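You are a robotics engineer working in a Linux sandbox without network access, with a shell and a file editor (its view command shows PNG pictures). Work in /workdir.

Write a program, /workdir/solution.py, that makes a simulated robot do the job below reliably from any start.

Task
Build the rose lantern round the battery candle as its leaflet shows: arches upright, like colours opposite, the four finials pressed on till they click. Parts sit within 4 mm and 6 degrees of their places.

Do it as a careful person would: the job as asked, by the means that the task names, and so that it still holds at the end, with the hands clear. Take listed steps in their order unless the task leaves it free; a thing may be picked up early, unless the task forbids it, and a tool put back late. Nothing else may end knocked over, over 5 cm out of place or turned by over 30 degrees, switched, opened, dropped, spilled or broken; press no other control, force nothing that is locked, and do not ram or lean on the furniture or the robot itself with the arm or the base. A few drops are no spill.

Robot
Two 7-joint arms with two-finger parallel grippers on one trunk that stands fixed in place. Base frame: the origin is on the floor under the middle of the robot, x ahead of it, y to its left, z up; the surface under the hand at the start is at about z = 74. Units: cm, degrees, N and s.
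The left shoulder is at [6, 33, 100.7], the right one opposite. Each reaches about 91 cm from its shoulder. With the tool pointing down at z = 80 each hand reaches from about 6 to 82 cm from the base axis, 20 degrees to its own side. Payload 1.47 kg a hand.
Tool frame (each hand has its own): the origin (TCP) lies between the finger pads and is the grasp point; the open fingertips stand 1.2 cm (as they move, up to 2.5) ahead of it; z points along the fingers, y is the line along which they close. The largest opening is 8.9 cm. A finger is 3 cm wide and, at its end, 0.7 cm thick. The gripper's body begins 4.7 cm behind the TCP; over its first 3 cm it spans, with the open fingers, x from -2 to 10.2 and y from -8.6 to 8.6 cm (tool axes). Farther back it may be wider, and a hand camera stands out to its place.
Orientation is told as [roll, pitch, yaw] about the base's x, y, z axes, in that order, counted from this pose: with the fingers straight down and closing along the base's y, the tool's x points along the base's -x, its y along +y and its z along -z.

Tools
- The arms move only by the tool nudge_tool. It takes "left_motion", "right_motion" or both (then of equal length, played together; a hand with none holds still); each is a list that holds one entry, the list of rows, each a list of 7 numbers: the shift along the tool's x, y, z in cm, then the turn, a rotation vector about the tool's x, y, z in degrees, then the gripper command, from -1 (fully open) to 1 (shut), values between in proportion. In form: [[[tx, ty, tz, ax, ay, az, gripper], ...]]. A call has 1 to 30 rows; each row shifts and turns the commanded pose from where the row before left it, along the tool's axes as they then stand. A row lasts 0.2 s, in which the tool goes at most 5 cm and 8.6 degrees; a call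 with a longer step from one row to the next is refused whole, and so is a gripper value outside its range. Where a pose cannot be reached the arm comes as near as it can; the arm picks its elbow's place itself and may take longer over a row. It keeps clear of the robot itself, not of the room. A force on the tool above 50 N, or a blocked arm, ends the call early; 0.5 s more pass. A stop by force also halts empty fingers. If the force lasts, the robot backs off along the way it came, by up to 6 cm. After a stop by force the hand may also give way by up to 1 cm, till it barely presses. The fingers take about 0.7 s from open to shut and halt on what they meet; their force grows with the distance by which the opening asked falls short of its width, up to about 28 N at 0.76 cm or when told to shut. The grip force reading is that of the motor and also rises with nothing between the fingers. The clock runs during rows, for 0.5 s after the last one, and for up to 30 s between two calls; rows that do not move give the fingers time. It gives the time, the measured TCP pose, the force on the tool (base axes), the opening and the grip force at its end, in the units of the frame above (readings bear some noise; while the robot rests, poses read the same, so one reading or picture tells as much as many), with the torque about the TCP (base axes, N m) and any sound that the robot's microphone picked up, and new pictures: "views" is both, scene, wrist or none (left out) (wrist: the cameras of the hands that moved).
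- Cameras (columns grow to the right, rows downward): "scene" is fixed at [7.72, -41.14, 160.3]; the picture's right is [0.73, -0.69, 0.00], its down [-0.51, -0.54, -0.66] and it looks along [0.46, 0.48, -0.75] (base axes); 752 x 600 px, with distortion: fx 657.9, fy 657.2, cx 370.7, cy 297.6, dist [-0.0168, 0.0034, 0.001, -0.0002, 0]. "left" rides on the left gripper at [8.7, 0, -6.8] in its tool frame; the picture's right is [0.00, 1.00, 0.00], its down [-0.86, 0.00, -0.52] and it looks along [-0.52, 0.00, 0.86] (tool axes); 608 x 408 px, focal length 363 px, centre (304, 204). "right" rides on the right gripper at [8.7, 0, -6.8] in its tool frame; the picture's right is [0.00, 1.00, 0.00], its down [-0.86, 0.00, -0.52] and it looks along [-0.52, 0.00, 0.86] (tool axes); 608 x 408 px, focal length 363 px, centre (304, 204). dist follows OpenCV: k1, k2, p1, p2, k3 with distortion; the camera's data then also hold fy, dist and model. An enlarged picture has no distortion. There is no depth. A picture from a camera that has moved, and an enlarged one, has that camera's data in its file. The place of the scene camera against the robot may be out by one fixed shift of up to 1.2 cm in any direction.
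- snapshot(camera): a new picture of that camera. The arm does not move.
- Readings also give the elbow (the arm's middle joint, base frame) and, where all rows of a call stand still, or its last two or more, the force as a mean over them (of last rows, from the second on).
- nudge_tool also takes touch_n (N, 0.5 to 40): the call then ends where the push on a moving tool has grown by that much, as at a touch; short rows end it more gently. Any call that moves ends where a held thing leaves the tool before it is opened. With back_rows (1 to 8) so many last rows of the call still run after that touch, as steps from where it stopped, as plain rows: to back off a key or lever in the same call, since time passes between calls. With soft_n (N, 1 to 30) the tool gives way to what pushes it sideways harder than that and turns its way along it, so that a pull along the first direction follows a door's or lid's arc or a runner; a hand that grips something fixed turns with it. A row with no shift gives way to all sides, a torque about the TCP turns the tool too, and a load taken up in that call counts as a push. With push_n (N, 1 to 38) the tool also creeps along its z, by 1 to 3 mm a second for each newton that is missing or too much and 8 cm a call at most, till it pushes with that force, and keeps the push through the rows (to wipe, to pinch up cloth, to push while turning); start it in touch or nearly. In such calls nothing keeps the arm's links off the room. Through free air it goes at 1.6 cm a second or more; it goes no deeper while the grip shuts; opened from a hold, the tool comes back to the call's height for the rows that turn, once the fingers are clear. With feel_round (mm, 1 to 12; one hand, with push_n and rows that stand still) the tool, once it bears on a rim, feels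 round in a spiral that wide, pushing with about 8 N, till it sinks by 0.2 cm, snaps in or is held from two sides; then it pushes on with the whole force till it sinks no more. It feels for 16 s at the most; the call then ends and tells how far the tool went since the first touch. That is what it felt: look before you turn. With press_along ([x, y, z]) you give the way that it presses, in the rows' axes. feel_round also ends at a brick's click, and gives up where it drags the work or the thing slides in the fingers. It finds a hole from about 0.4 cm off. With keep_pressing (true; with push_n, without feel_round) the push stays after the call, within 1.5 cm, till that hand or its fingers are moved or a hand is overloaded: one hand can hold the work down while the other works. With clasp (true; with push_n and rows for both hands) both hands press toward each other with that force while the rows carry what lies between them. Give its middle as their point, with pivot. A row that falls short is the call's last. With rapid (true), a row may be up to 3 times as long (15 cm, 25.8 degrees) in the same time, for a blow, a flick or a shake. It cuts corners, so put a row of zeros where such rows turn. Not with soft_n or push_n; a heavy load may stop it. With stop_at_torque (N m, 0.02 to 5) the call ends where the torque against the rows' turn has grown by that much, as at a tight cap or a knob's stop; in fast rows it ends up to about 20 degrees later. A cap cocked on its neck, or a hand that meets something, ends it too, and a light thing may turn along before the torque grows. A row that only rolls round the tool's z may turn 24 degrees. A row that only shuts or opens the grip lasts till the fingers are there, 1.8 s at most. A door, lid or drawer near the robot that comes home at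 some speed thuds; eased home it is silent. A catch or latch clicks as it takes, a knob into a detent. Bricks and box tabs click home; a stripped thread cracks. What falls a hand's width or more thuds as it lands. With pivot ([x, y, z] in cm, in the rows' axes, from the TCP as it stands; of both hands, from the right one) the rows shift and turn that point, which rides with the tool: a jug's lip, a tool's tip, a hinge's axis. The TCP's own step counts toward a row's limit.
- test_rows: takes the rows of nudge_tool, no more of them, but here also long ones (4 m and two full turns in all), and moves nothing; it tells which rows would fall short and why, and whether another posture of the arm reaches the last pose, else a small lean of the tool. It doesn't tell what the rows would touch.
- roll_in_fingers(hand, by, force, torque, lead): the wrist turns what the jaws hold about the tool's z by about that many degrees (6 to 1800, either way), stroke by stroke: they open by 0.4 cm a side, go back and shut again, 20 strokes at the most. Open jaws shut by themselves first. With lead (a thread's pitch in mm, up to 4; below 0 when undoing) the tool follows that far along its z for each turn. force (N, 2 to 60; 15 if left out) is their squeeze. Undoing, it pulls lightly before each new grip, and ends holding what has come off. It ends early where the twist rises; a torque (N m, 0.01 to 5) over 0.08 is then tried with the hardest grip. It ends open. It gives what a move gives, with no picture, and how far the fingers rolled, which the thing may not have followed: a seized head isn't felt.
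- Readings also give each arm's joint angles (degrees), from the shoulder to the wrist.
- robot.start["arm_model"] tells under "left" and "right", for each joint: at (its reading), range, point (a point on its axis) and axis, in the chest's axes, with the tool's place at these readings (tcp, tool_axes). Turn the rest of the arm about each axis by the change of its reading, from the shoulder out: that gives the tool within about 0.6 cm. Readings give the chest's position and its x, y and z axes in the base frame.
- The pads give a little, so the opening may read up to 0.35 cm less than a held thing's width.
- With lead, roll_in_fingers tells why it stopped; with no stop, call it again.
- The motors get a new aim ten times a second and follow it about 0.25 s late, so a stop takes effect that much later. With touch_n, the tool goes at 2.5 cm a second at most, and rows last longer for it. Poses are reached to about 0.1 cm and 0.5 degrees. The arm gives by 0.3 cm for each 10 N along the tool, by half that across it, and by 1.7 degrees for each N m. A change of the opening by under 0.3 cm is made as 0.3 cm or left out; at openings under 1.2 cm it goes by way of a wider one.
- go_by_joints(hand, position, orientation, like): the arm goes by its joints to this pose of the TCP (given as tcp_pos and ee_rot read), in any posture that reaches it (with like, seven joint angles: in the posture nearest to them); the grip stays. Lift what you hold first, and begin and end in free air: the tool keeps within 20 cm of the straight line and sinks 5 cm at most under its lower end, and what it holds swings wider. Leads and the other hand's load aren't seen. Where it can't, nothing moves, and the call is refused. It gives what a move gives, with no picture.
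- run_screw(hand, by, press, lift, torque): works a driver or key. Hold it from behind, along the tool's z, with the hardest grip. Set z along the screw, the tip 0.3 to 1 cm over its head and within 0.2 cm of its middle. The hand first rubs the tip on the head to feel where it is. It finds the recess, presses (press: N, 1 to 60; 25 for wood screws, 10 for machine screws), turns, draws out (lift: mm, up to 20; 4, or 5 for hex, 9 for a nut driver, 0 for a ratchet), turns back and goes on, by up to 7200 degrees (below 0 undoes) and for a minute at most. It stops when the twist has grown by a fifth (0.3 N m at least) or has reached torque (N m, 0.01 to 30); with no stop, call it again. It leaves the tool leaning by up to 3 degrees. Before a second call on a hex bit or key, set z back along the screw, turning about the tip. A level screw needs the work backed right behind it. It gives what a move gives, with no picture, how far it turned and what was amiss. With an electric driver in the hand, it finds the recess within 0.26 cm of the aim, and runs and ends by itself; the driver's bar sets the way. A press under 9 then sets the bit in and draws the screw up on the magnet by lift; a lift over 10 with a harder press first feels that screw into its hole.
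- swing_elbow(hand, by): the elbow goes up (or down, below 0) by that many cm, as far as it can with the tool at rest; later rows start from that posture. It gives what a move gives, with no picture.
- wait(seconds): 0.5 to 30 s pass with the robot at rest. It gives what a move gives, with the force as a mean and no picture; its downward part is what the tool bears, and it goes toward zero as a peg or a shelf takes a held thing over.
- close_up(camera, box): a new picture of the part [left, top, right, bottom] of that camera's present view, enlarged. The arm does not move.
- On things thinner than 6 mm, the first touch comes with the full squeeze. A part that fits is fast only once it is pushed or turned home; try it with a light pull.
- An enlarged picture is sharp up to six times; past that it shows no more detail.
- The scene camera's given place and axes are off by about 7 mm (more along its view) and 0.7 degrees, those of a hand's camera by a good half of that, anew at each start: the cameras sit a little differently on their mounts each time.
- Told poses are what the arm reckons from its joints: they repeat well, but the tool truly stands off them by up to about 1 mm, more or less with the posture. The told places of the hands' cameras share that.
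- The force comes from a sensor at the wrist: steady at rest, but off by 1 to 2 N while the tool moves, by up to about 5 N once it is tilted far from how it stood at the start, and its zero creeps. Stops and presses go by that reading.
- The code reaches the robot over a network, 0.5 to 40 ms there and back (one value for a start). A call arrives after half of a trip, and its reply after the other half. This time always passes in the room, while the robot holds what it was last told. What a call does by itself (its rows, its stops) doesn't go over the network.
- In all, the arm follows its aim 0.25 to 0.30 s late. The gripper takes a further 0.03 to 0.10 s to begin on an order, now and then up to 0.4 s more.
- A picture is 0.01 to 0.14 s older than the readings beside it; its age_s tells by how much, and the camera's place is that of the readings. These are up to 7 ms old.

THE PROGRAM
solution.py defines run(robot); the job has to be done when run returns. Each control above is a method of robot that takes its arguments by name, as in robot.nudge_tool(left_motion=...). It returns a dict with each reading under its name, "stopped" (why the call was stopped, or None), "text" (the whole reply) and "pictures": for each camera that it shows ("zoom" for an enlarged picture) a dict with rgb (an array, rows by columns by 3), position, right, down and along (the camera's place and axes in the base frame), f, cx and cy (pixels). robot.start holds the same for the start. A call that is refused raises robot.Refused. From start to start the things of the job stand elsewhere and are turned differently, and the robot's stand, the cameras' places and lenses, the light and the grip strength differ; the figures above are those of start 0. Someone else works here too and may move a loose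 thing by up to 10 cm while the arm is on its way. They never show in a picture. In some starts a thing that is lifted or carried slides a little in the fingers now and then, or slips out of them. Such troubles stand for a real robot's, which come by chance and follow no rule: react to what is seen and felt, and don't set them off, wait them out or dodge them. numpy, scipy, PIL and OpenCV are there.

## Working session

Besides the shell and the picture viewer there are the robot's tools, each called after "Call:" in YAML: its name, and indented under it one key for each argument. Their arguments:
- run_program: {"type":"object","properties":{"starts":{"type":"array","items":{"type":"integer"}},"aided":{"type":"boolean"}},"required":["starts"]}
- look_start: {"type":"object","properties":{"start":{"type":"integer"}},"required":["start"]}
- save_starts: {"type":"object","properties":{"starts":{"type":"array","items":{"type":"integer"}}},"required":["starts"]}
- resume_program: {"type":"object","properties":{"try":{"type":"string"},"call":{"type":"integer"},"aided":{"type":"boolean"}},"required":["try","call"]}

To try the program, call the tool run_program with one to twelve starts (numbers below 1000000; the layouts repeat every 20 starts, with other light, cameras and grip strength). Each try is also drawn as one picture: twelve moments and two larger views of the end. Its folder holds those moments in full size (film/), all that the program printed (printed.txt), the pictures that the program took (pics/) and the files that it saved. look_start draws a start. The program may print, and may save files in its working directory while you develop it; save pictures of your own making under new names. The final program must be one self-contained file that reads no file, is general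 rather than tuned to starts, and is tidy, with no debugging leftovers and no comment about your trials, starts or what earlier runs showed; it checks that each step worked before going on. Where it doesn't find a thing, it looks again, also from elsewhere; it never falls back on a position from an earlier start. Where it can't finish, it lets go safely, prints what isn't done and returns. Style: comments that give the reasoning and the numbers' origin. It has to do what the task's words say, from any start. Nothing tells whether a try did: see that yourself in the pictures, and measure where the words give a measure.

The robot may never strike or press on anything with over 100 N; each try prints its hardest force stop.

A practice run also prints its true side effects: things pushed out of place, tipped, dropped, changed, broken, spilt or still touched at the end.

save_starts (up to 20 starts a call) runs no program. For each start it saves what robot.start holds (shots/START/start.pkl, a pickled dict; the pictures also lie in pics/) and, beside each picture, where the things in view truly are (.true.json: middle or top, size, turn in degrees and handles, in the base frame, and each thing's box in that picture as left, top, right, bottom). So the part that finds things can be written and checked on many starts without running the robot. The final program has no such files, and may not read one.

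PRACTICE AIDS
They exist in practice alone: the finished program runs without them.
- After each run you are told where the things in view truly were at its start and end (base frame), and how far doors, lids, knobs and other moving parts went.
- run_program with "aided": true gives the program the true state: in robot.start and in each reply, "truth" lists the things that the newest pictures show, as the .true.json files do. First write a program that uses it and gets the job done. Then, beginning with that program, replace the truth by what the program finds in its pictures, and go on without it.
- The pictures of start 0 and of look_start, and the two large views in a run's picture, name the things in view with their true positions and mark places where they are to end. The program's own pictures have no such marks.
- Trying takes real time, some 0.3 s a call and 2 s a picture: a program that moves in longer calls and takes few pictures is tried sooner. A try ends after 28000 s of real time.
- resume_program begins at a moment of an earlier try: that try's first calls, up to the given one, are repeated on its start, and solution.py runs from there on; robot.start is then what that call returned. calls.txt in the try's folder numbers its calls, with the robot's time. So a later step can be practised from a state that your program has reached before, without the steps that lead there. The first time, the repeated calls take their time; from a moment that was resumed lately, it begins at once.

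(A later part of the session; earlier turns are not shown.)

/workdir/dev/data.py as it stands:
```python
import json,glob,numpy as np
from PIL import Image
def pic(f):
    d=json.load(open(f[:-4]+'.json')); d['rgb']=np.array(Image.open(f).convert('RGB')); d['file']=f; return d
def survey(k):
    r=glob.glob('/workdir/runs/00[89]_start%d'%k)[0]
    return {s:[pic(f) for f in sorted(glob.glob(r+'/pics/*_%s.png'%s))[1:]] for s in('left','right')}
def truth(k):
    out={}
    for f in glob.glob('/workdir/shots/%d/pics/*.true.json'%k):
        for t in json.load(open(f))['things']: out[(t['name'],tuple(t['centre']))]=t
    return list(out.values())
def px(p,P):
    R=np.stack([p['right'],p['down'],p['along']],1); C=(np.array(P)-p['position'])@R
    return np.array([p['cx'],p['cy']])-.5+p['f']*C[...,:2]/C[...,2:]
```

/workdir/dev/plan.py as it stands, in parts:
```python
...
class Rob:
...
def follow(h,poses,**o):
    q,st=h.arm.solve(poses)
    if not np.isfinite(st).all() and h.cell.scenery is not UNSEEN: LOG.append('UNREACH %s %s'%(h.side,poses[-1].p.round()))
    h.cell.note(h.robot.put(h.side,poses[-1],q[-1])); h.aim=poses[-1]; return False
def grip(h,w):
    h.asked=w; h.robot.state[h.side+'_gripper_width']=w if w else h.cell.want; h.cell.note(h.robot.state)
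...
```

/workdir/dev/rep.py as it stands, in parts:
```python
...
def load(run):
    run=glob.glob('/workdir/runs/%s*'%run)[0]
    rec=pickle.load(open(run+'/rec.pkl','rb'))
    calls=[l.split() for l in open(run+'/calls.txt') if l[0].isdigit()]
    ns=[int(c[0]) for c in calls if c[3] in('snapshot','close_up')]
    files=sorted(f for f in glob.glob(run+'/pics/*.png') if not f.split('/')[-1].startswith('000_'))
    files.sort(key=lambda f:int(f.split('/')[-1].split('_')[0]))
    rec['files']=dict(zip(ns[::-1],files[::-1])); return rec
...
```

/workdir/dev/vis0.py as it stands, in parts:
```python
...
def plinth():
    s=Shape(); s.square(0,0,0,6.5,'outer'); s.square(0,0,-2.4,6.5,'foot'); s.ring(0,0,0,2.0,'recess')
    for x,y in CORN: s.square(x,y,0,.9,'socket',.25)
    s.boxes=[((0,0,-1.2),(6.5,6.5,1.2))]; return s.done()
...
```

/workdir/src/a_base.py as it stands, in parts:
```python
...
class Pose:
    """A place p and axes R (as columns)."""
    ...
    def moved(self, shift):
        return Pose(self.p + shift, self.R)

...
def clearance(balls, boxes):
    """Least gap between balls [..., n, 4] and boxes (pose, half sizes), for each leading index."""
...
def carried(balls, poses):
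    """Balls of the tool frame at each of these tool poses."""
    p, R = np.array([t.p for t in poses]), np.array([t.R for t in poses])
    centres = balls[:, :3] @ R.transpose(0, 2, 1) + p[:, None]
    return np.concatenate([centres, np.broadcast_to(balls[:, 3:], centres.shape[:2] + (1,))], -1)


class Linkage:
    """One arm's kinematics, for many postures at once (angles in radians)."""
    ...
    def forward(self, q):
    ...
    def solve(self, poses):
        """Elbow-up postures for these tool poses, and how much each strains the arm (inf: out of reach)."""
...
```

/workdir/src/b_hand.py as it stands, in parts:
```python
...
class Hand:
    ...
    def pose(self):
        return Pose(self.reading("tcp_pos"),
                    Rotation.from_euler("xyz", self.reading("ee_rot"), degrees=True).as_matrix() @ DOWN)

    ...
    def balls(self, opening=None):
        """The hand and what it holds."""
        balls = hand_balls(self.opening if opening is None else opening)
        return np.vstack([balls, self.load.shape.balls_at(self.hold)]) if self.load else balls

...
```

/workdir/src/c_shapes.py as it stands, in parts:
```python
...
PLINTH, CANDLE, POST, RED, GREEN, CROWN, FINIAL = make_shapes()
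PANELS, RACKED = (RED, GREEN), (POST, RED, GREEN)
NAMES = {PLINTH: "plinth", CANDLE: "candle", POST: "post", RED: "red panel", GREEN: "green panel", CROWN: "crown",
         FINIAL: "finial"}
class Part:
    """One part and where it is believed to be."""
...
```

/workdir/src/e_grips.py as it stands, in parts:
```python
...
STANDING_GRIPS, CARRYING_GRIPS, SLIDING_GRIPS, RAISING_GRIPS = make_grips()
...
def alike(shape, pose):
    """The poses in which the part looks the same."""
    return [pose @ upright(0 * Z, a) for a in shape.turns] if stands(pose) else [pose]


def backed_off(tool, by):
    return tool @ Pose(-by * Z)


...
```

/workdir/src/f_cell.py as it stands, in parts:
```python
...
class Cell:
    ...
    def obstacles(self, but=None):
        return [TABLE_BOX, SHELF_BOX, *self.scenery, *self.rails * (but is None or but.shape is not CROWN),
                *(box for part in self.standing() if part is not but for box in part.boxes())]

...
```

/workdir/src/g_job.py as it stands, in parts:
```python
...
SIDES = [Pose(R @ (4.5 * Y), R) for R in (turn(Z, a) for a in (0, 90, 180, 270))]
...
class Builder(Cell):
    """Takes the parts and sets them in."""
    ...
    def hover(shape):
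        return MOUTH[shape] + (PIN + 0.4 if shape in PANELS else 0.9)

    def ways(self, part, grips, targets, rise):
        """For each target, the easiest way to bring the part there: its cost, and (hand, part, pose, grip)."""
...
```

View /workdir/tmp/a.png

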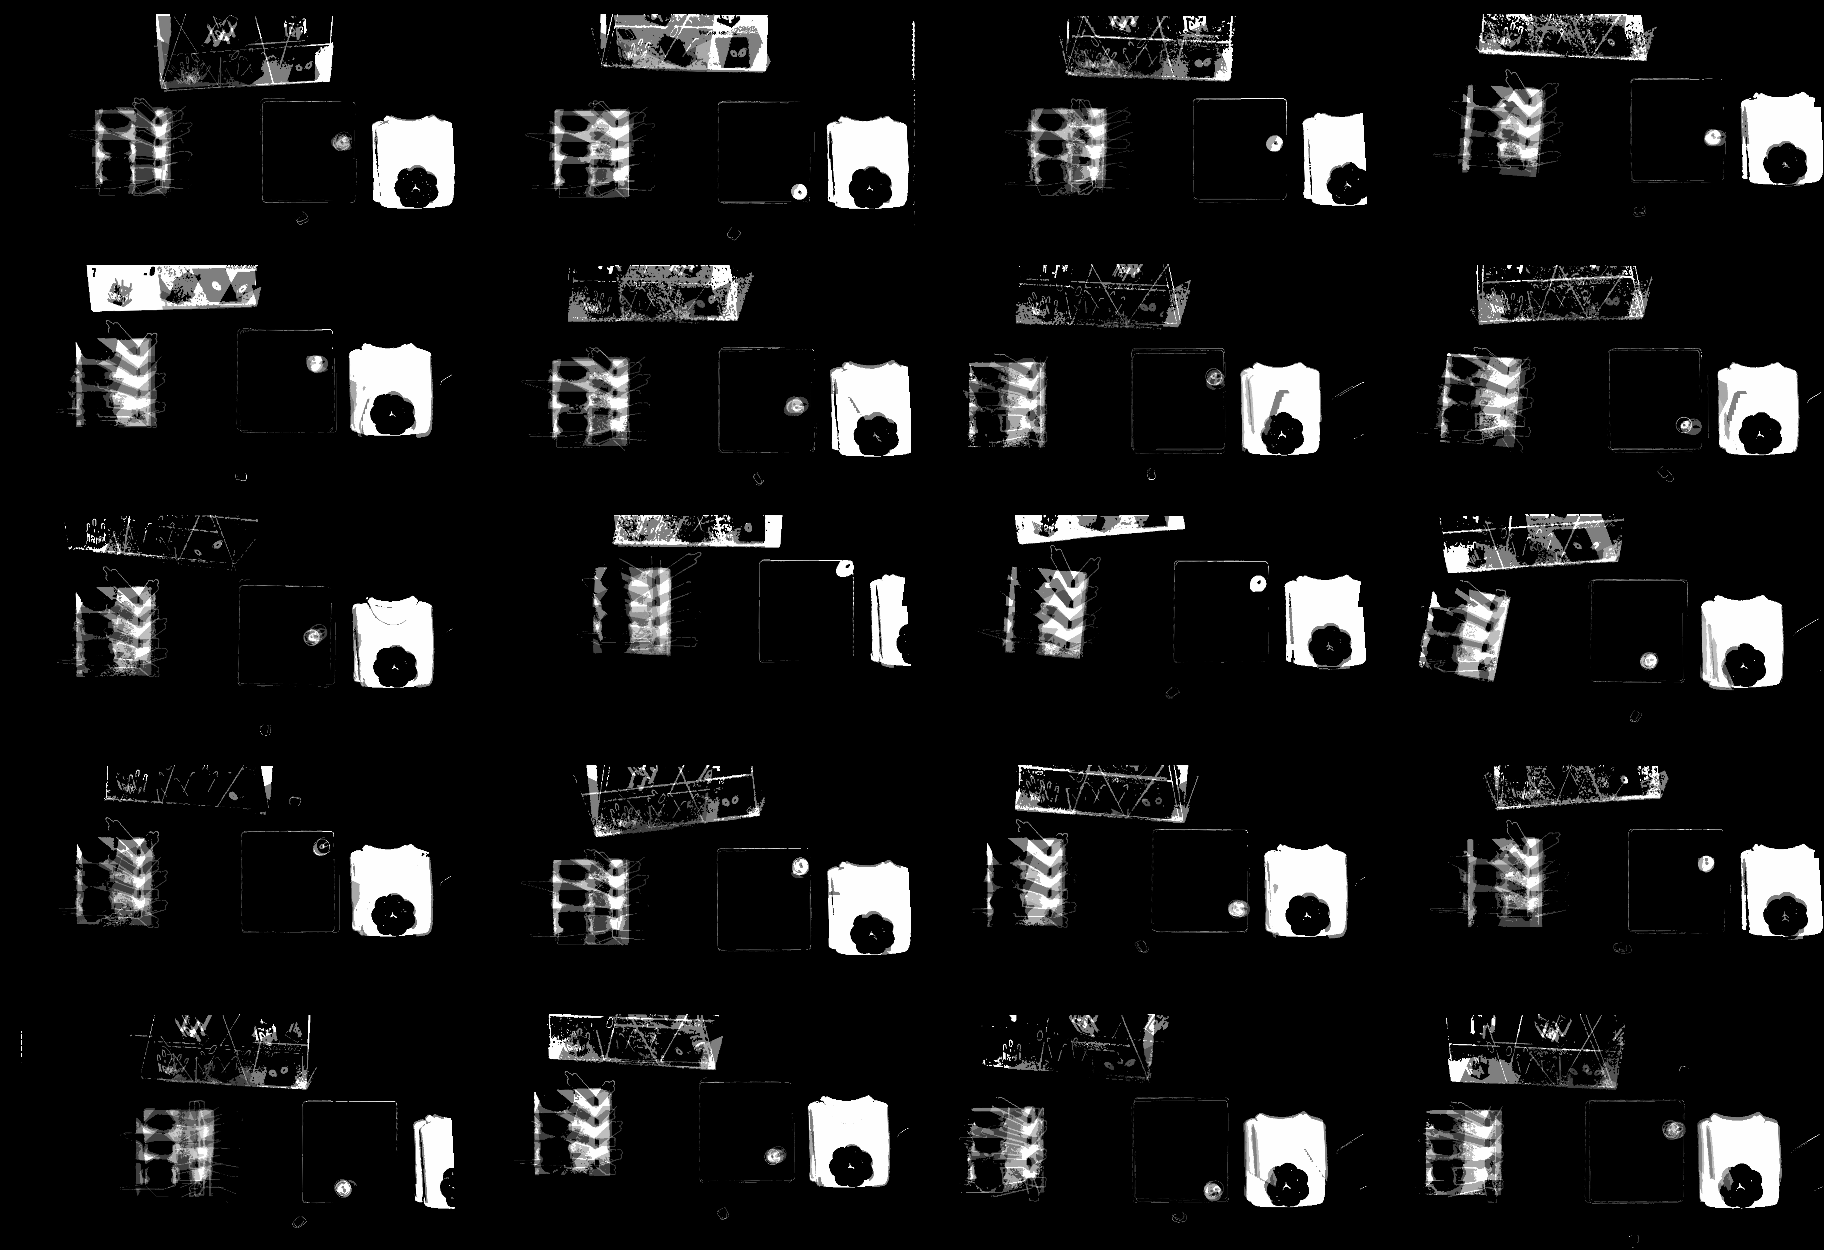

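```bash
cd /workdir && ls runs/022_start29/pics | grep png | tr '\n' ' '; cat dev/rep.py; ls runs/022_start29 runs/020_start4
```

```text
000_left.png 000_right.png 000_scene.png 010_left.png 012_left.png 014_left.png 018_right.png 020_right.png 023_right.png 029_zoom.png 031_zoom.png 033_zoom.png 037_zoom.png 041_zoom.png 043_zoom.png 049_zoom.png 051_zoom.png 054_zoom.png 058_zoom.png 061_zoom.png 064_zoom.png 069_zoom.png 077_zoom.png 085_right.png 090_zoom.png 097_right.png 105_zoom.png 109_zoom.png 116_zoom.png 124_zoom.png 128_zoom.png 135_zoom.png 143_zoom.png 149_zoom.png 155_left.png 163_zoom.png 170_zoom.png 178_zoom.png 179_zoom.png 188_zoom.png 193_zoom.png 202_zoom.png 203_zoom.png 212_zoom.png 217_zoom.png 220_zoom.png 229_zoom.png 230_zoom.png 239_zoom.png 244_zoom.png """rep.py RUN n [n...]: replays recorded fits with the present code and draws them -> tmp/a.png"""
from off import *
import pickle
BY={v:k for k,v in NAMES.items()}
def load(run):
    run=glob.glob('/workdir/runs/%s*'%run)[0]
    rec=pickle.load(open(run+'/rec.pkl','rb'))
    calls=[l.split() for l in open(run+'/calls.txt') if l[0].isdigit()]
    ns=[int(c[0]) for c in calls if c[3] in('snapshot','close_up')]
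    files=sorted(f for f in glob.glob(run+'/pics/*.png') if not f.split('/')[-1].startswith('000_'))
    files.sort(key=lambda f:int(f.split('/')[-1].split('_')[0]))
    rec['files']=dict(zip(ns[::-1],files[::-1])); return rec
def setup(rec,r):
    hands={}; views=[]
    for v in r['views']:
        h=hands.setdefault(v['side'],FH(v['side'])); h.mount=v['mount'].copy(); h.balance=v['balance']
        w=mkview(pic(rec['files'][v['n']]),h); w.hands=[(Pose(*p),s) for p,s in v['hands']]; w.slack=v['slack'].copy(); views.append(w)
    fr=[]
    for f in r['free']:
        F=Freedom([Part(BY[n],Pose(*p)) for n,p in f['parts']],[1,1,1],[1,1,1],Pose(*f['frame'])); F.sigma=f['sigma'].copy(); F.above=f.get('above',0); fr.append(F)
    return views,fr,[Part(BY[n],Pose(*p)) for n,p in r['others']]
def replay(rec,r,scale=1,say=True):
    views,fr,others=setup(rec,r); out=fit(views,fr,others,**r['kw'])
    if say: print('[%d]'%r['n'],' | '.join('%s %s %s %s'%(f.parts[0].name,'/'.join('%d'%(100*out[p]) for p in f.parts),f.moved[:3].round(2),np.degrees(f.moved[3:]).round(1)) for f in fr))
    return [draw(v,[p for p in out if isinstance(p,Part)],others,scale) for v in views]
if __name__=='__main__':
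    np.set_printoptions(suppress=True)
    rec=load(sys.argv[1]); a=sys.argv[2:]; scale=1
    if a and a[0].startswith('x'): scale=float(a.pop(0)[1:])
    ims=[im for r in rec['fits'] if str(r['n']) in a or not a for im in replay(rec,r,scale)]
    h,w=np.max([i.shape[:2] for i in ims],0); ims=[np.pad(i,((0,h-i.shape[0]),(0,w-i.shape[1]),(0,0))) for i in ims]
    sheet(ims,min(len(ims),2 if len(ims)<5 or scale>1 else 3))
runs/020_start4:
calls.txt
film
film.png
pics
printed.txt
rec.pkl
solution.py

runs/022_start29:
calls.txt
film
film.png
log.txt
pics
printed.txt
rec.pkl
solution.py
```

```bash
cd /workdir && python dev/rep.py 022_start29 141 161 183 207
```

```text
[141] red panel 91 [-0.01  0.08 -0.  ] [-1.8  0.   0. ]
[161] red panel 88 [-0.01  0.15  0.  ] [-1.6  0.  -0.3]
[183] green panel 81 [ 0.    0.64 -0.  ] [-0.1  0.  -0.7]
[207] green panel 57 [-0.17 -0.82  0.  ] [ 4.  -0.  -4.5]
```

View /workdir/tmp/a.png

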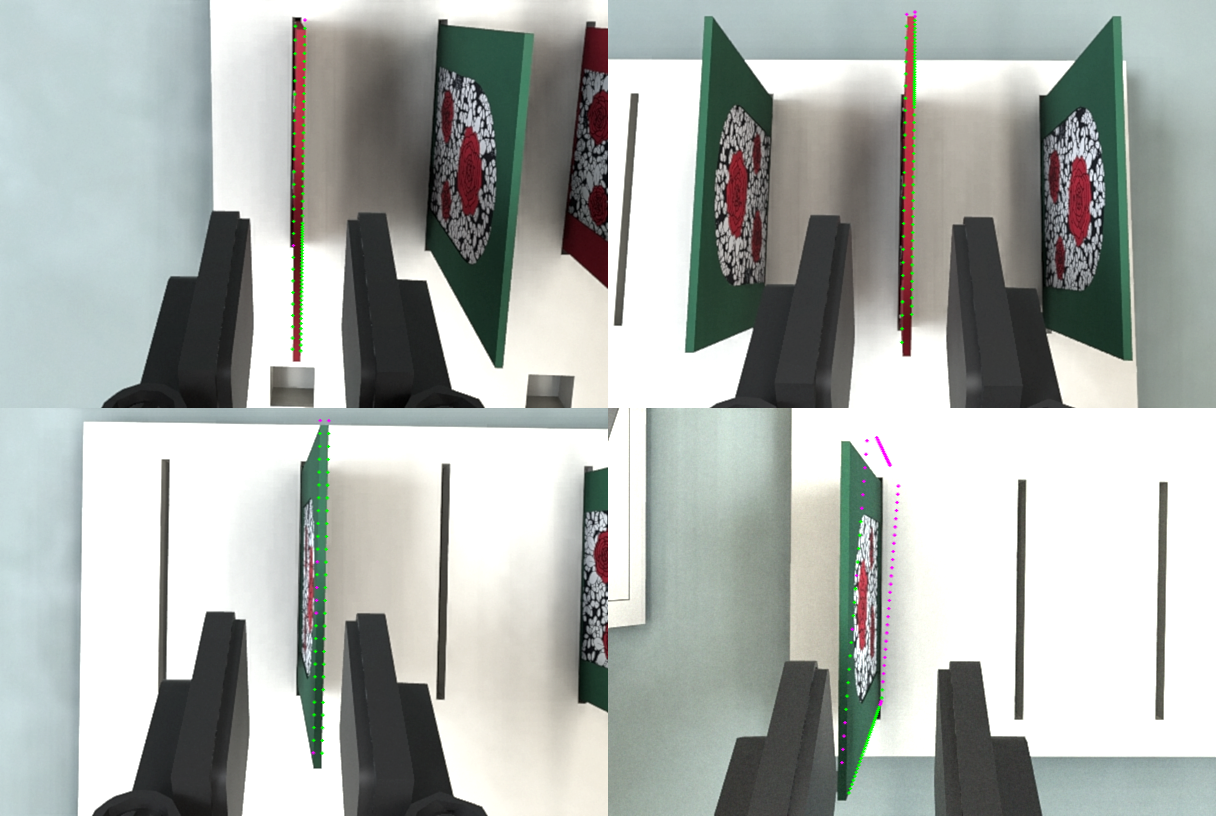

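```bash
cd /workdir && cat > dev/st.py <<'E'
"""loads a saved state of a run into the planning harness"""
import sys; sys.path.insert(0,'/workdir/dev')
import plan; from plan import *
import zlib,base64
P=plan._pr
def state(run,call):
    rec=pickle.load(open('/workdir/runs/%s/rec.pkl'%run,'rb')); st=pickle.loads(zlib.decompress(base64.b64decode(rec['states'][call])))
    r=Rob(0); r.start['arm_model']=st['arm_model']; r.start.update(st.get('chest',{})); s=Builder(r); by={v:k for k,v in NAMES.items()}
    for h,d in zip(s.hands,st['hands']): h.aim=Pose(*d['aim']); h.calibrated=True; h.follow([h.aim]); h.grip(d['asked'])
    s.scenery=[(Pose(*p),h) for p,h in st['scenery']]; s.floors=[(Pose(*p),h) for p,h in st['floors']]; s.rails=[(Pose(*p),h) for p,h in st['rails']]; s.bare=st['bare']/np.float32(255)
    s.plinth=Part(PLINTH,Pose(*st['plinth'])); s.rack_at=st['rack_at']; s.loose=[Part(by[n],Pose(*p)) for n,p in st['loose']]
    s.mounted={Part(by[n],Pose(*p)):Pose(*t) for n,p,t in st['mounted']}
    return s
def why(hand,tools,balls,rise,boxes):
    poses = tools + [backed_off(tool, 4.5) for tool in tools] + [tool.moved(rise * Z) for tool in tools]
    q, strain = hand.arm.solve(poses)
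    g=np.array([clearance(carried(balls, poses), [b]) for b in boxes]); ga=clearance(hand.arm.balls(q), boxes) - 1
    n=len(tools)
    return ' | '.join('%4.1f J4 %3d gap %5.2f b%d arm %4.1f'%x for x in zip(strain.reshape(3,n).max(0), np.degrees(q[:,3]).reshape(3,n).min(0), g.min(0).reshape(3,n).min(0), g.reshape(len(boxes),3,n).min(1).argmin(0), ga.reshape(3,n).min(0)))
E
cat > tmp/d5.py <<'E'
import sys; sys.path.insert(0,'dev')
from st import *
job=state('022_start30',141)
P([h.arm.shoulder.round(1) for h in job.hands])
for part in [p for p in job.loose if p.shape in PANELS]:
    t=[job.plinth.pose@s for slot in SIDES for s in alike(RED,slot)]
    c,how=job.ways(part,STANDING_GRIPS[RED],t,job.hover(RED)); P(part.name,part.pose.p.round(1),c.reshape(4,2).min(1).round(1))
    for h in job.hands:
        if h.side=='left' and part.pose.p[0]>73 or h.side=='right' and part.pose.p[0]<67:
          for g in STANDING_GRIPS[RED]: P('   ',h.side,round(np.degrees(np.arcsin(g.pose.R[2,0]))),why(h,[q@g.pose for q in alike(RED,part.pose)],g.balls,5,job.obstacles(part)))
P([(job.plinth.pose@s).p.round() for s in SIDES])
for k in range(20):
    r=Rob(k); P(k,[Linkage(r.start,s).shoulder.round(1).tolist() for s in('left','right')],end=' ')
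L=job.hands[0].arm
for j4 in range(0,70,8):
    q=np.radians([[0,40,0,j4,0,70,0]]); pts=L.forward(q)[2][0]; P(j4,np.linalg.norm(pts[4]-pts[1]).round(2),np.linalg.norm(pts[5]-pts[1]).round(2))
P(L.forward(q)[2][0].round(1),L.forward(q)[0].round(1))
E
OMP_NUM_THREADS=1 python tmp/d5.py
```

```text
[array([  6. ,  33. , 100.7]), array([  6. , -33. , 100.7])]
red panel [60.3 23.  74.6] [1.1 1.4 2.6 0.8]
    right 0  inf J4   3 gap  2.65 b23 arm 10.4 |  inf J4   3 gap  2.65 b23 arm 10.4
    right 18  inf J4   3 gap  2.54 b23 arm 11.8 |  inf J4   5 gap  2.54 b23 arm  8.7
    right 30  inf J4   3 gap  2.09 b23 arm 12.4 |  0.1 J4  48 gap  2.10 b23 arm  7.5
    right 40  inf J4   3 gap  1.58 b23 arm 13.0 |  0.0 J4  62 gap  1.58 b23 arm  5.7
red panel [70.3 22.  74.6] [1.1 1.4 inf 0.8]
green panel [65.3 22.5 74.6] [1.1 1.4 4.7 0.8]
    right 0  inf J4   3 gap  2.62 b23 arm  8.1 |  inf J4   3 gap  2.62 b23 arm  8.1
    right 18  inf J4   3 gap  2.60 b23 arm  8.0 |  inf J4   3 gap  2.60 b23 arm  8.0
    right 30  inf J4   3 gap  2.16 b23 arm  8.0 |  inf J4   6 gap  2.16 b23 arm  6.9
    right 40  inf J4   3 gap  1.64 b23 arm  8.2 |  1.1 J4  34 gap  1.64 b23 arm  5.1
green panel [75.3 21.6 74.6] [inf inf inf inf]
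    left 0  inf J4  16 gap  0.56 b1 arm  4.5 |  inf J4  17 gap  0.56 b1 arm  4.5
    left 18  inf J4  22 gap  1.67 b1 arm  4.3 |  inf J4   4 gap  1.98 b1 arm  6.8
    left 30  inf J4  22 gap  2.49 b23 arm  5.3 |  inf J4   3 gap  2.49 b23 arm  7.2
    left 40  inf J4  26 gap  1.97 b23 arm  6.9 |  inf J4   3 gap  1.98 b23 arm  6.0
[array([59., -0., 76.]), array([61., -6., 76.]), array([67., -4., 76.]), array([65.,  2., 76.])]
0 [[6.0, 33.0, 100.7], [6.0, -33.0, 100.7]] 1 [[6.0, 33.0, 100.7], [6.0, -33.0, 100.7]] 2 [[6.0, 33.0, 100.7], [6.0, -33.0, 100.7]] 3 [[6.0, 33.0, 100.7], [6.0, -33.0, 100.7]] 4 [[6.0, 33.0, 100.7], [6.0, -33.0, 100.7]] 5 [[6.0, 33.0, 100.7], [6.0, -33.0, 100.7]] 6 [[6.0, 33.0, 100.7], [6.0, -33.0, 100.7]] 7 [[6.0, 33.0, 100.7], [6.0, -33.0, 100.7]] 8 [[6.0, 33.0, 100.7], [6.0, -33.0, 100.7]] 9 [[6.0, 33.0, 100.7], [6.0, -33.0, 100.7]] 10 [[6.0, 33.0, 100.7], [6.0, -33.0, 100.7]] 11 [[6.0, 33.0, 100.7], [6.0, -33.0, 100.7]] 12 [[6.0, 33.0, 100.7], [6.0, -33.0, 100.7]] 13 [[6.0, 33.0, 100.7], [6.0, -33.0, 100.7]] 14 [[6.0, 33.0, 100.7], [6.0, -33.0, 100.7]] 15 [[6.0, 33.0, 100.7], [6.0, -33.0, 100.7]] 16 [[6.0, 33.0, 100.7], [6.0, -33.0, 100.7]] 17 [[6.0, 33.0, 100.7], [6.0, -33.0, 100.7]] 18 [[6.0, 33.0, 100.7], [6.0, -33.0, 100.7]] 19 [[6.0, 33.0, 100.7], [6.0, -33.0, 100.7]] 0 63.6 63.6
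8 64.34 64.34
16 64.77 64.77
24 64.88 64.88
32 64.68 64.68
40 64.17 64.17
48 63.34 63.34
56 62.21 62.21
64 60.78 60.78
[[  6.   33.  100.7]
 [  6.   33.  100.7]
 [ 24.8  33.  123.2]
 [ 28.8  33.  119.8]
 [ 63.9  33.  119. ]
 [ 63.9  33.  119. ]
 [ 72.5  33.  110.2]] [[74.1 33.  95.3]]
```

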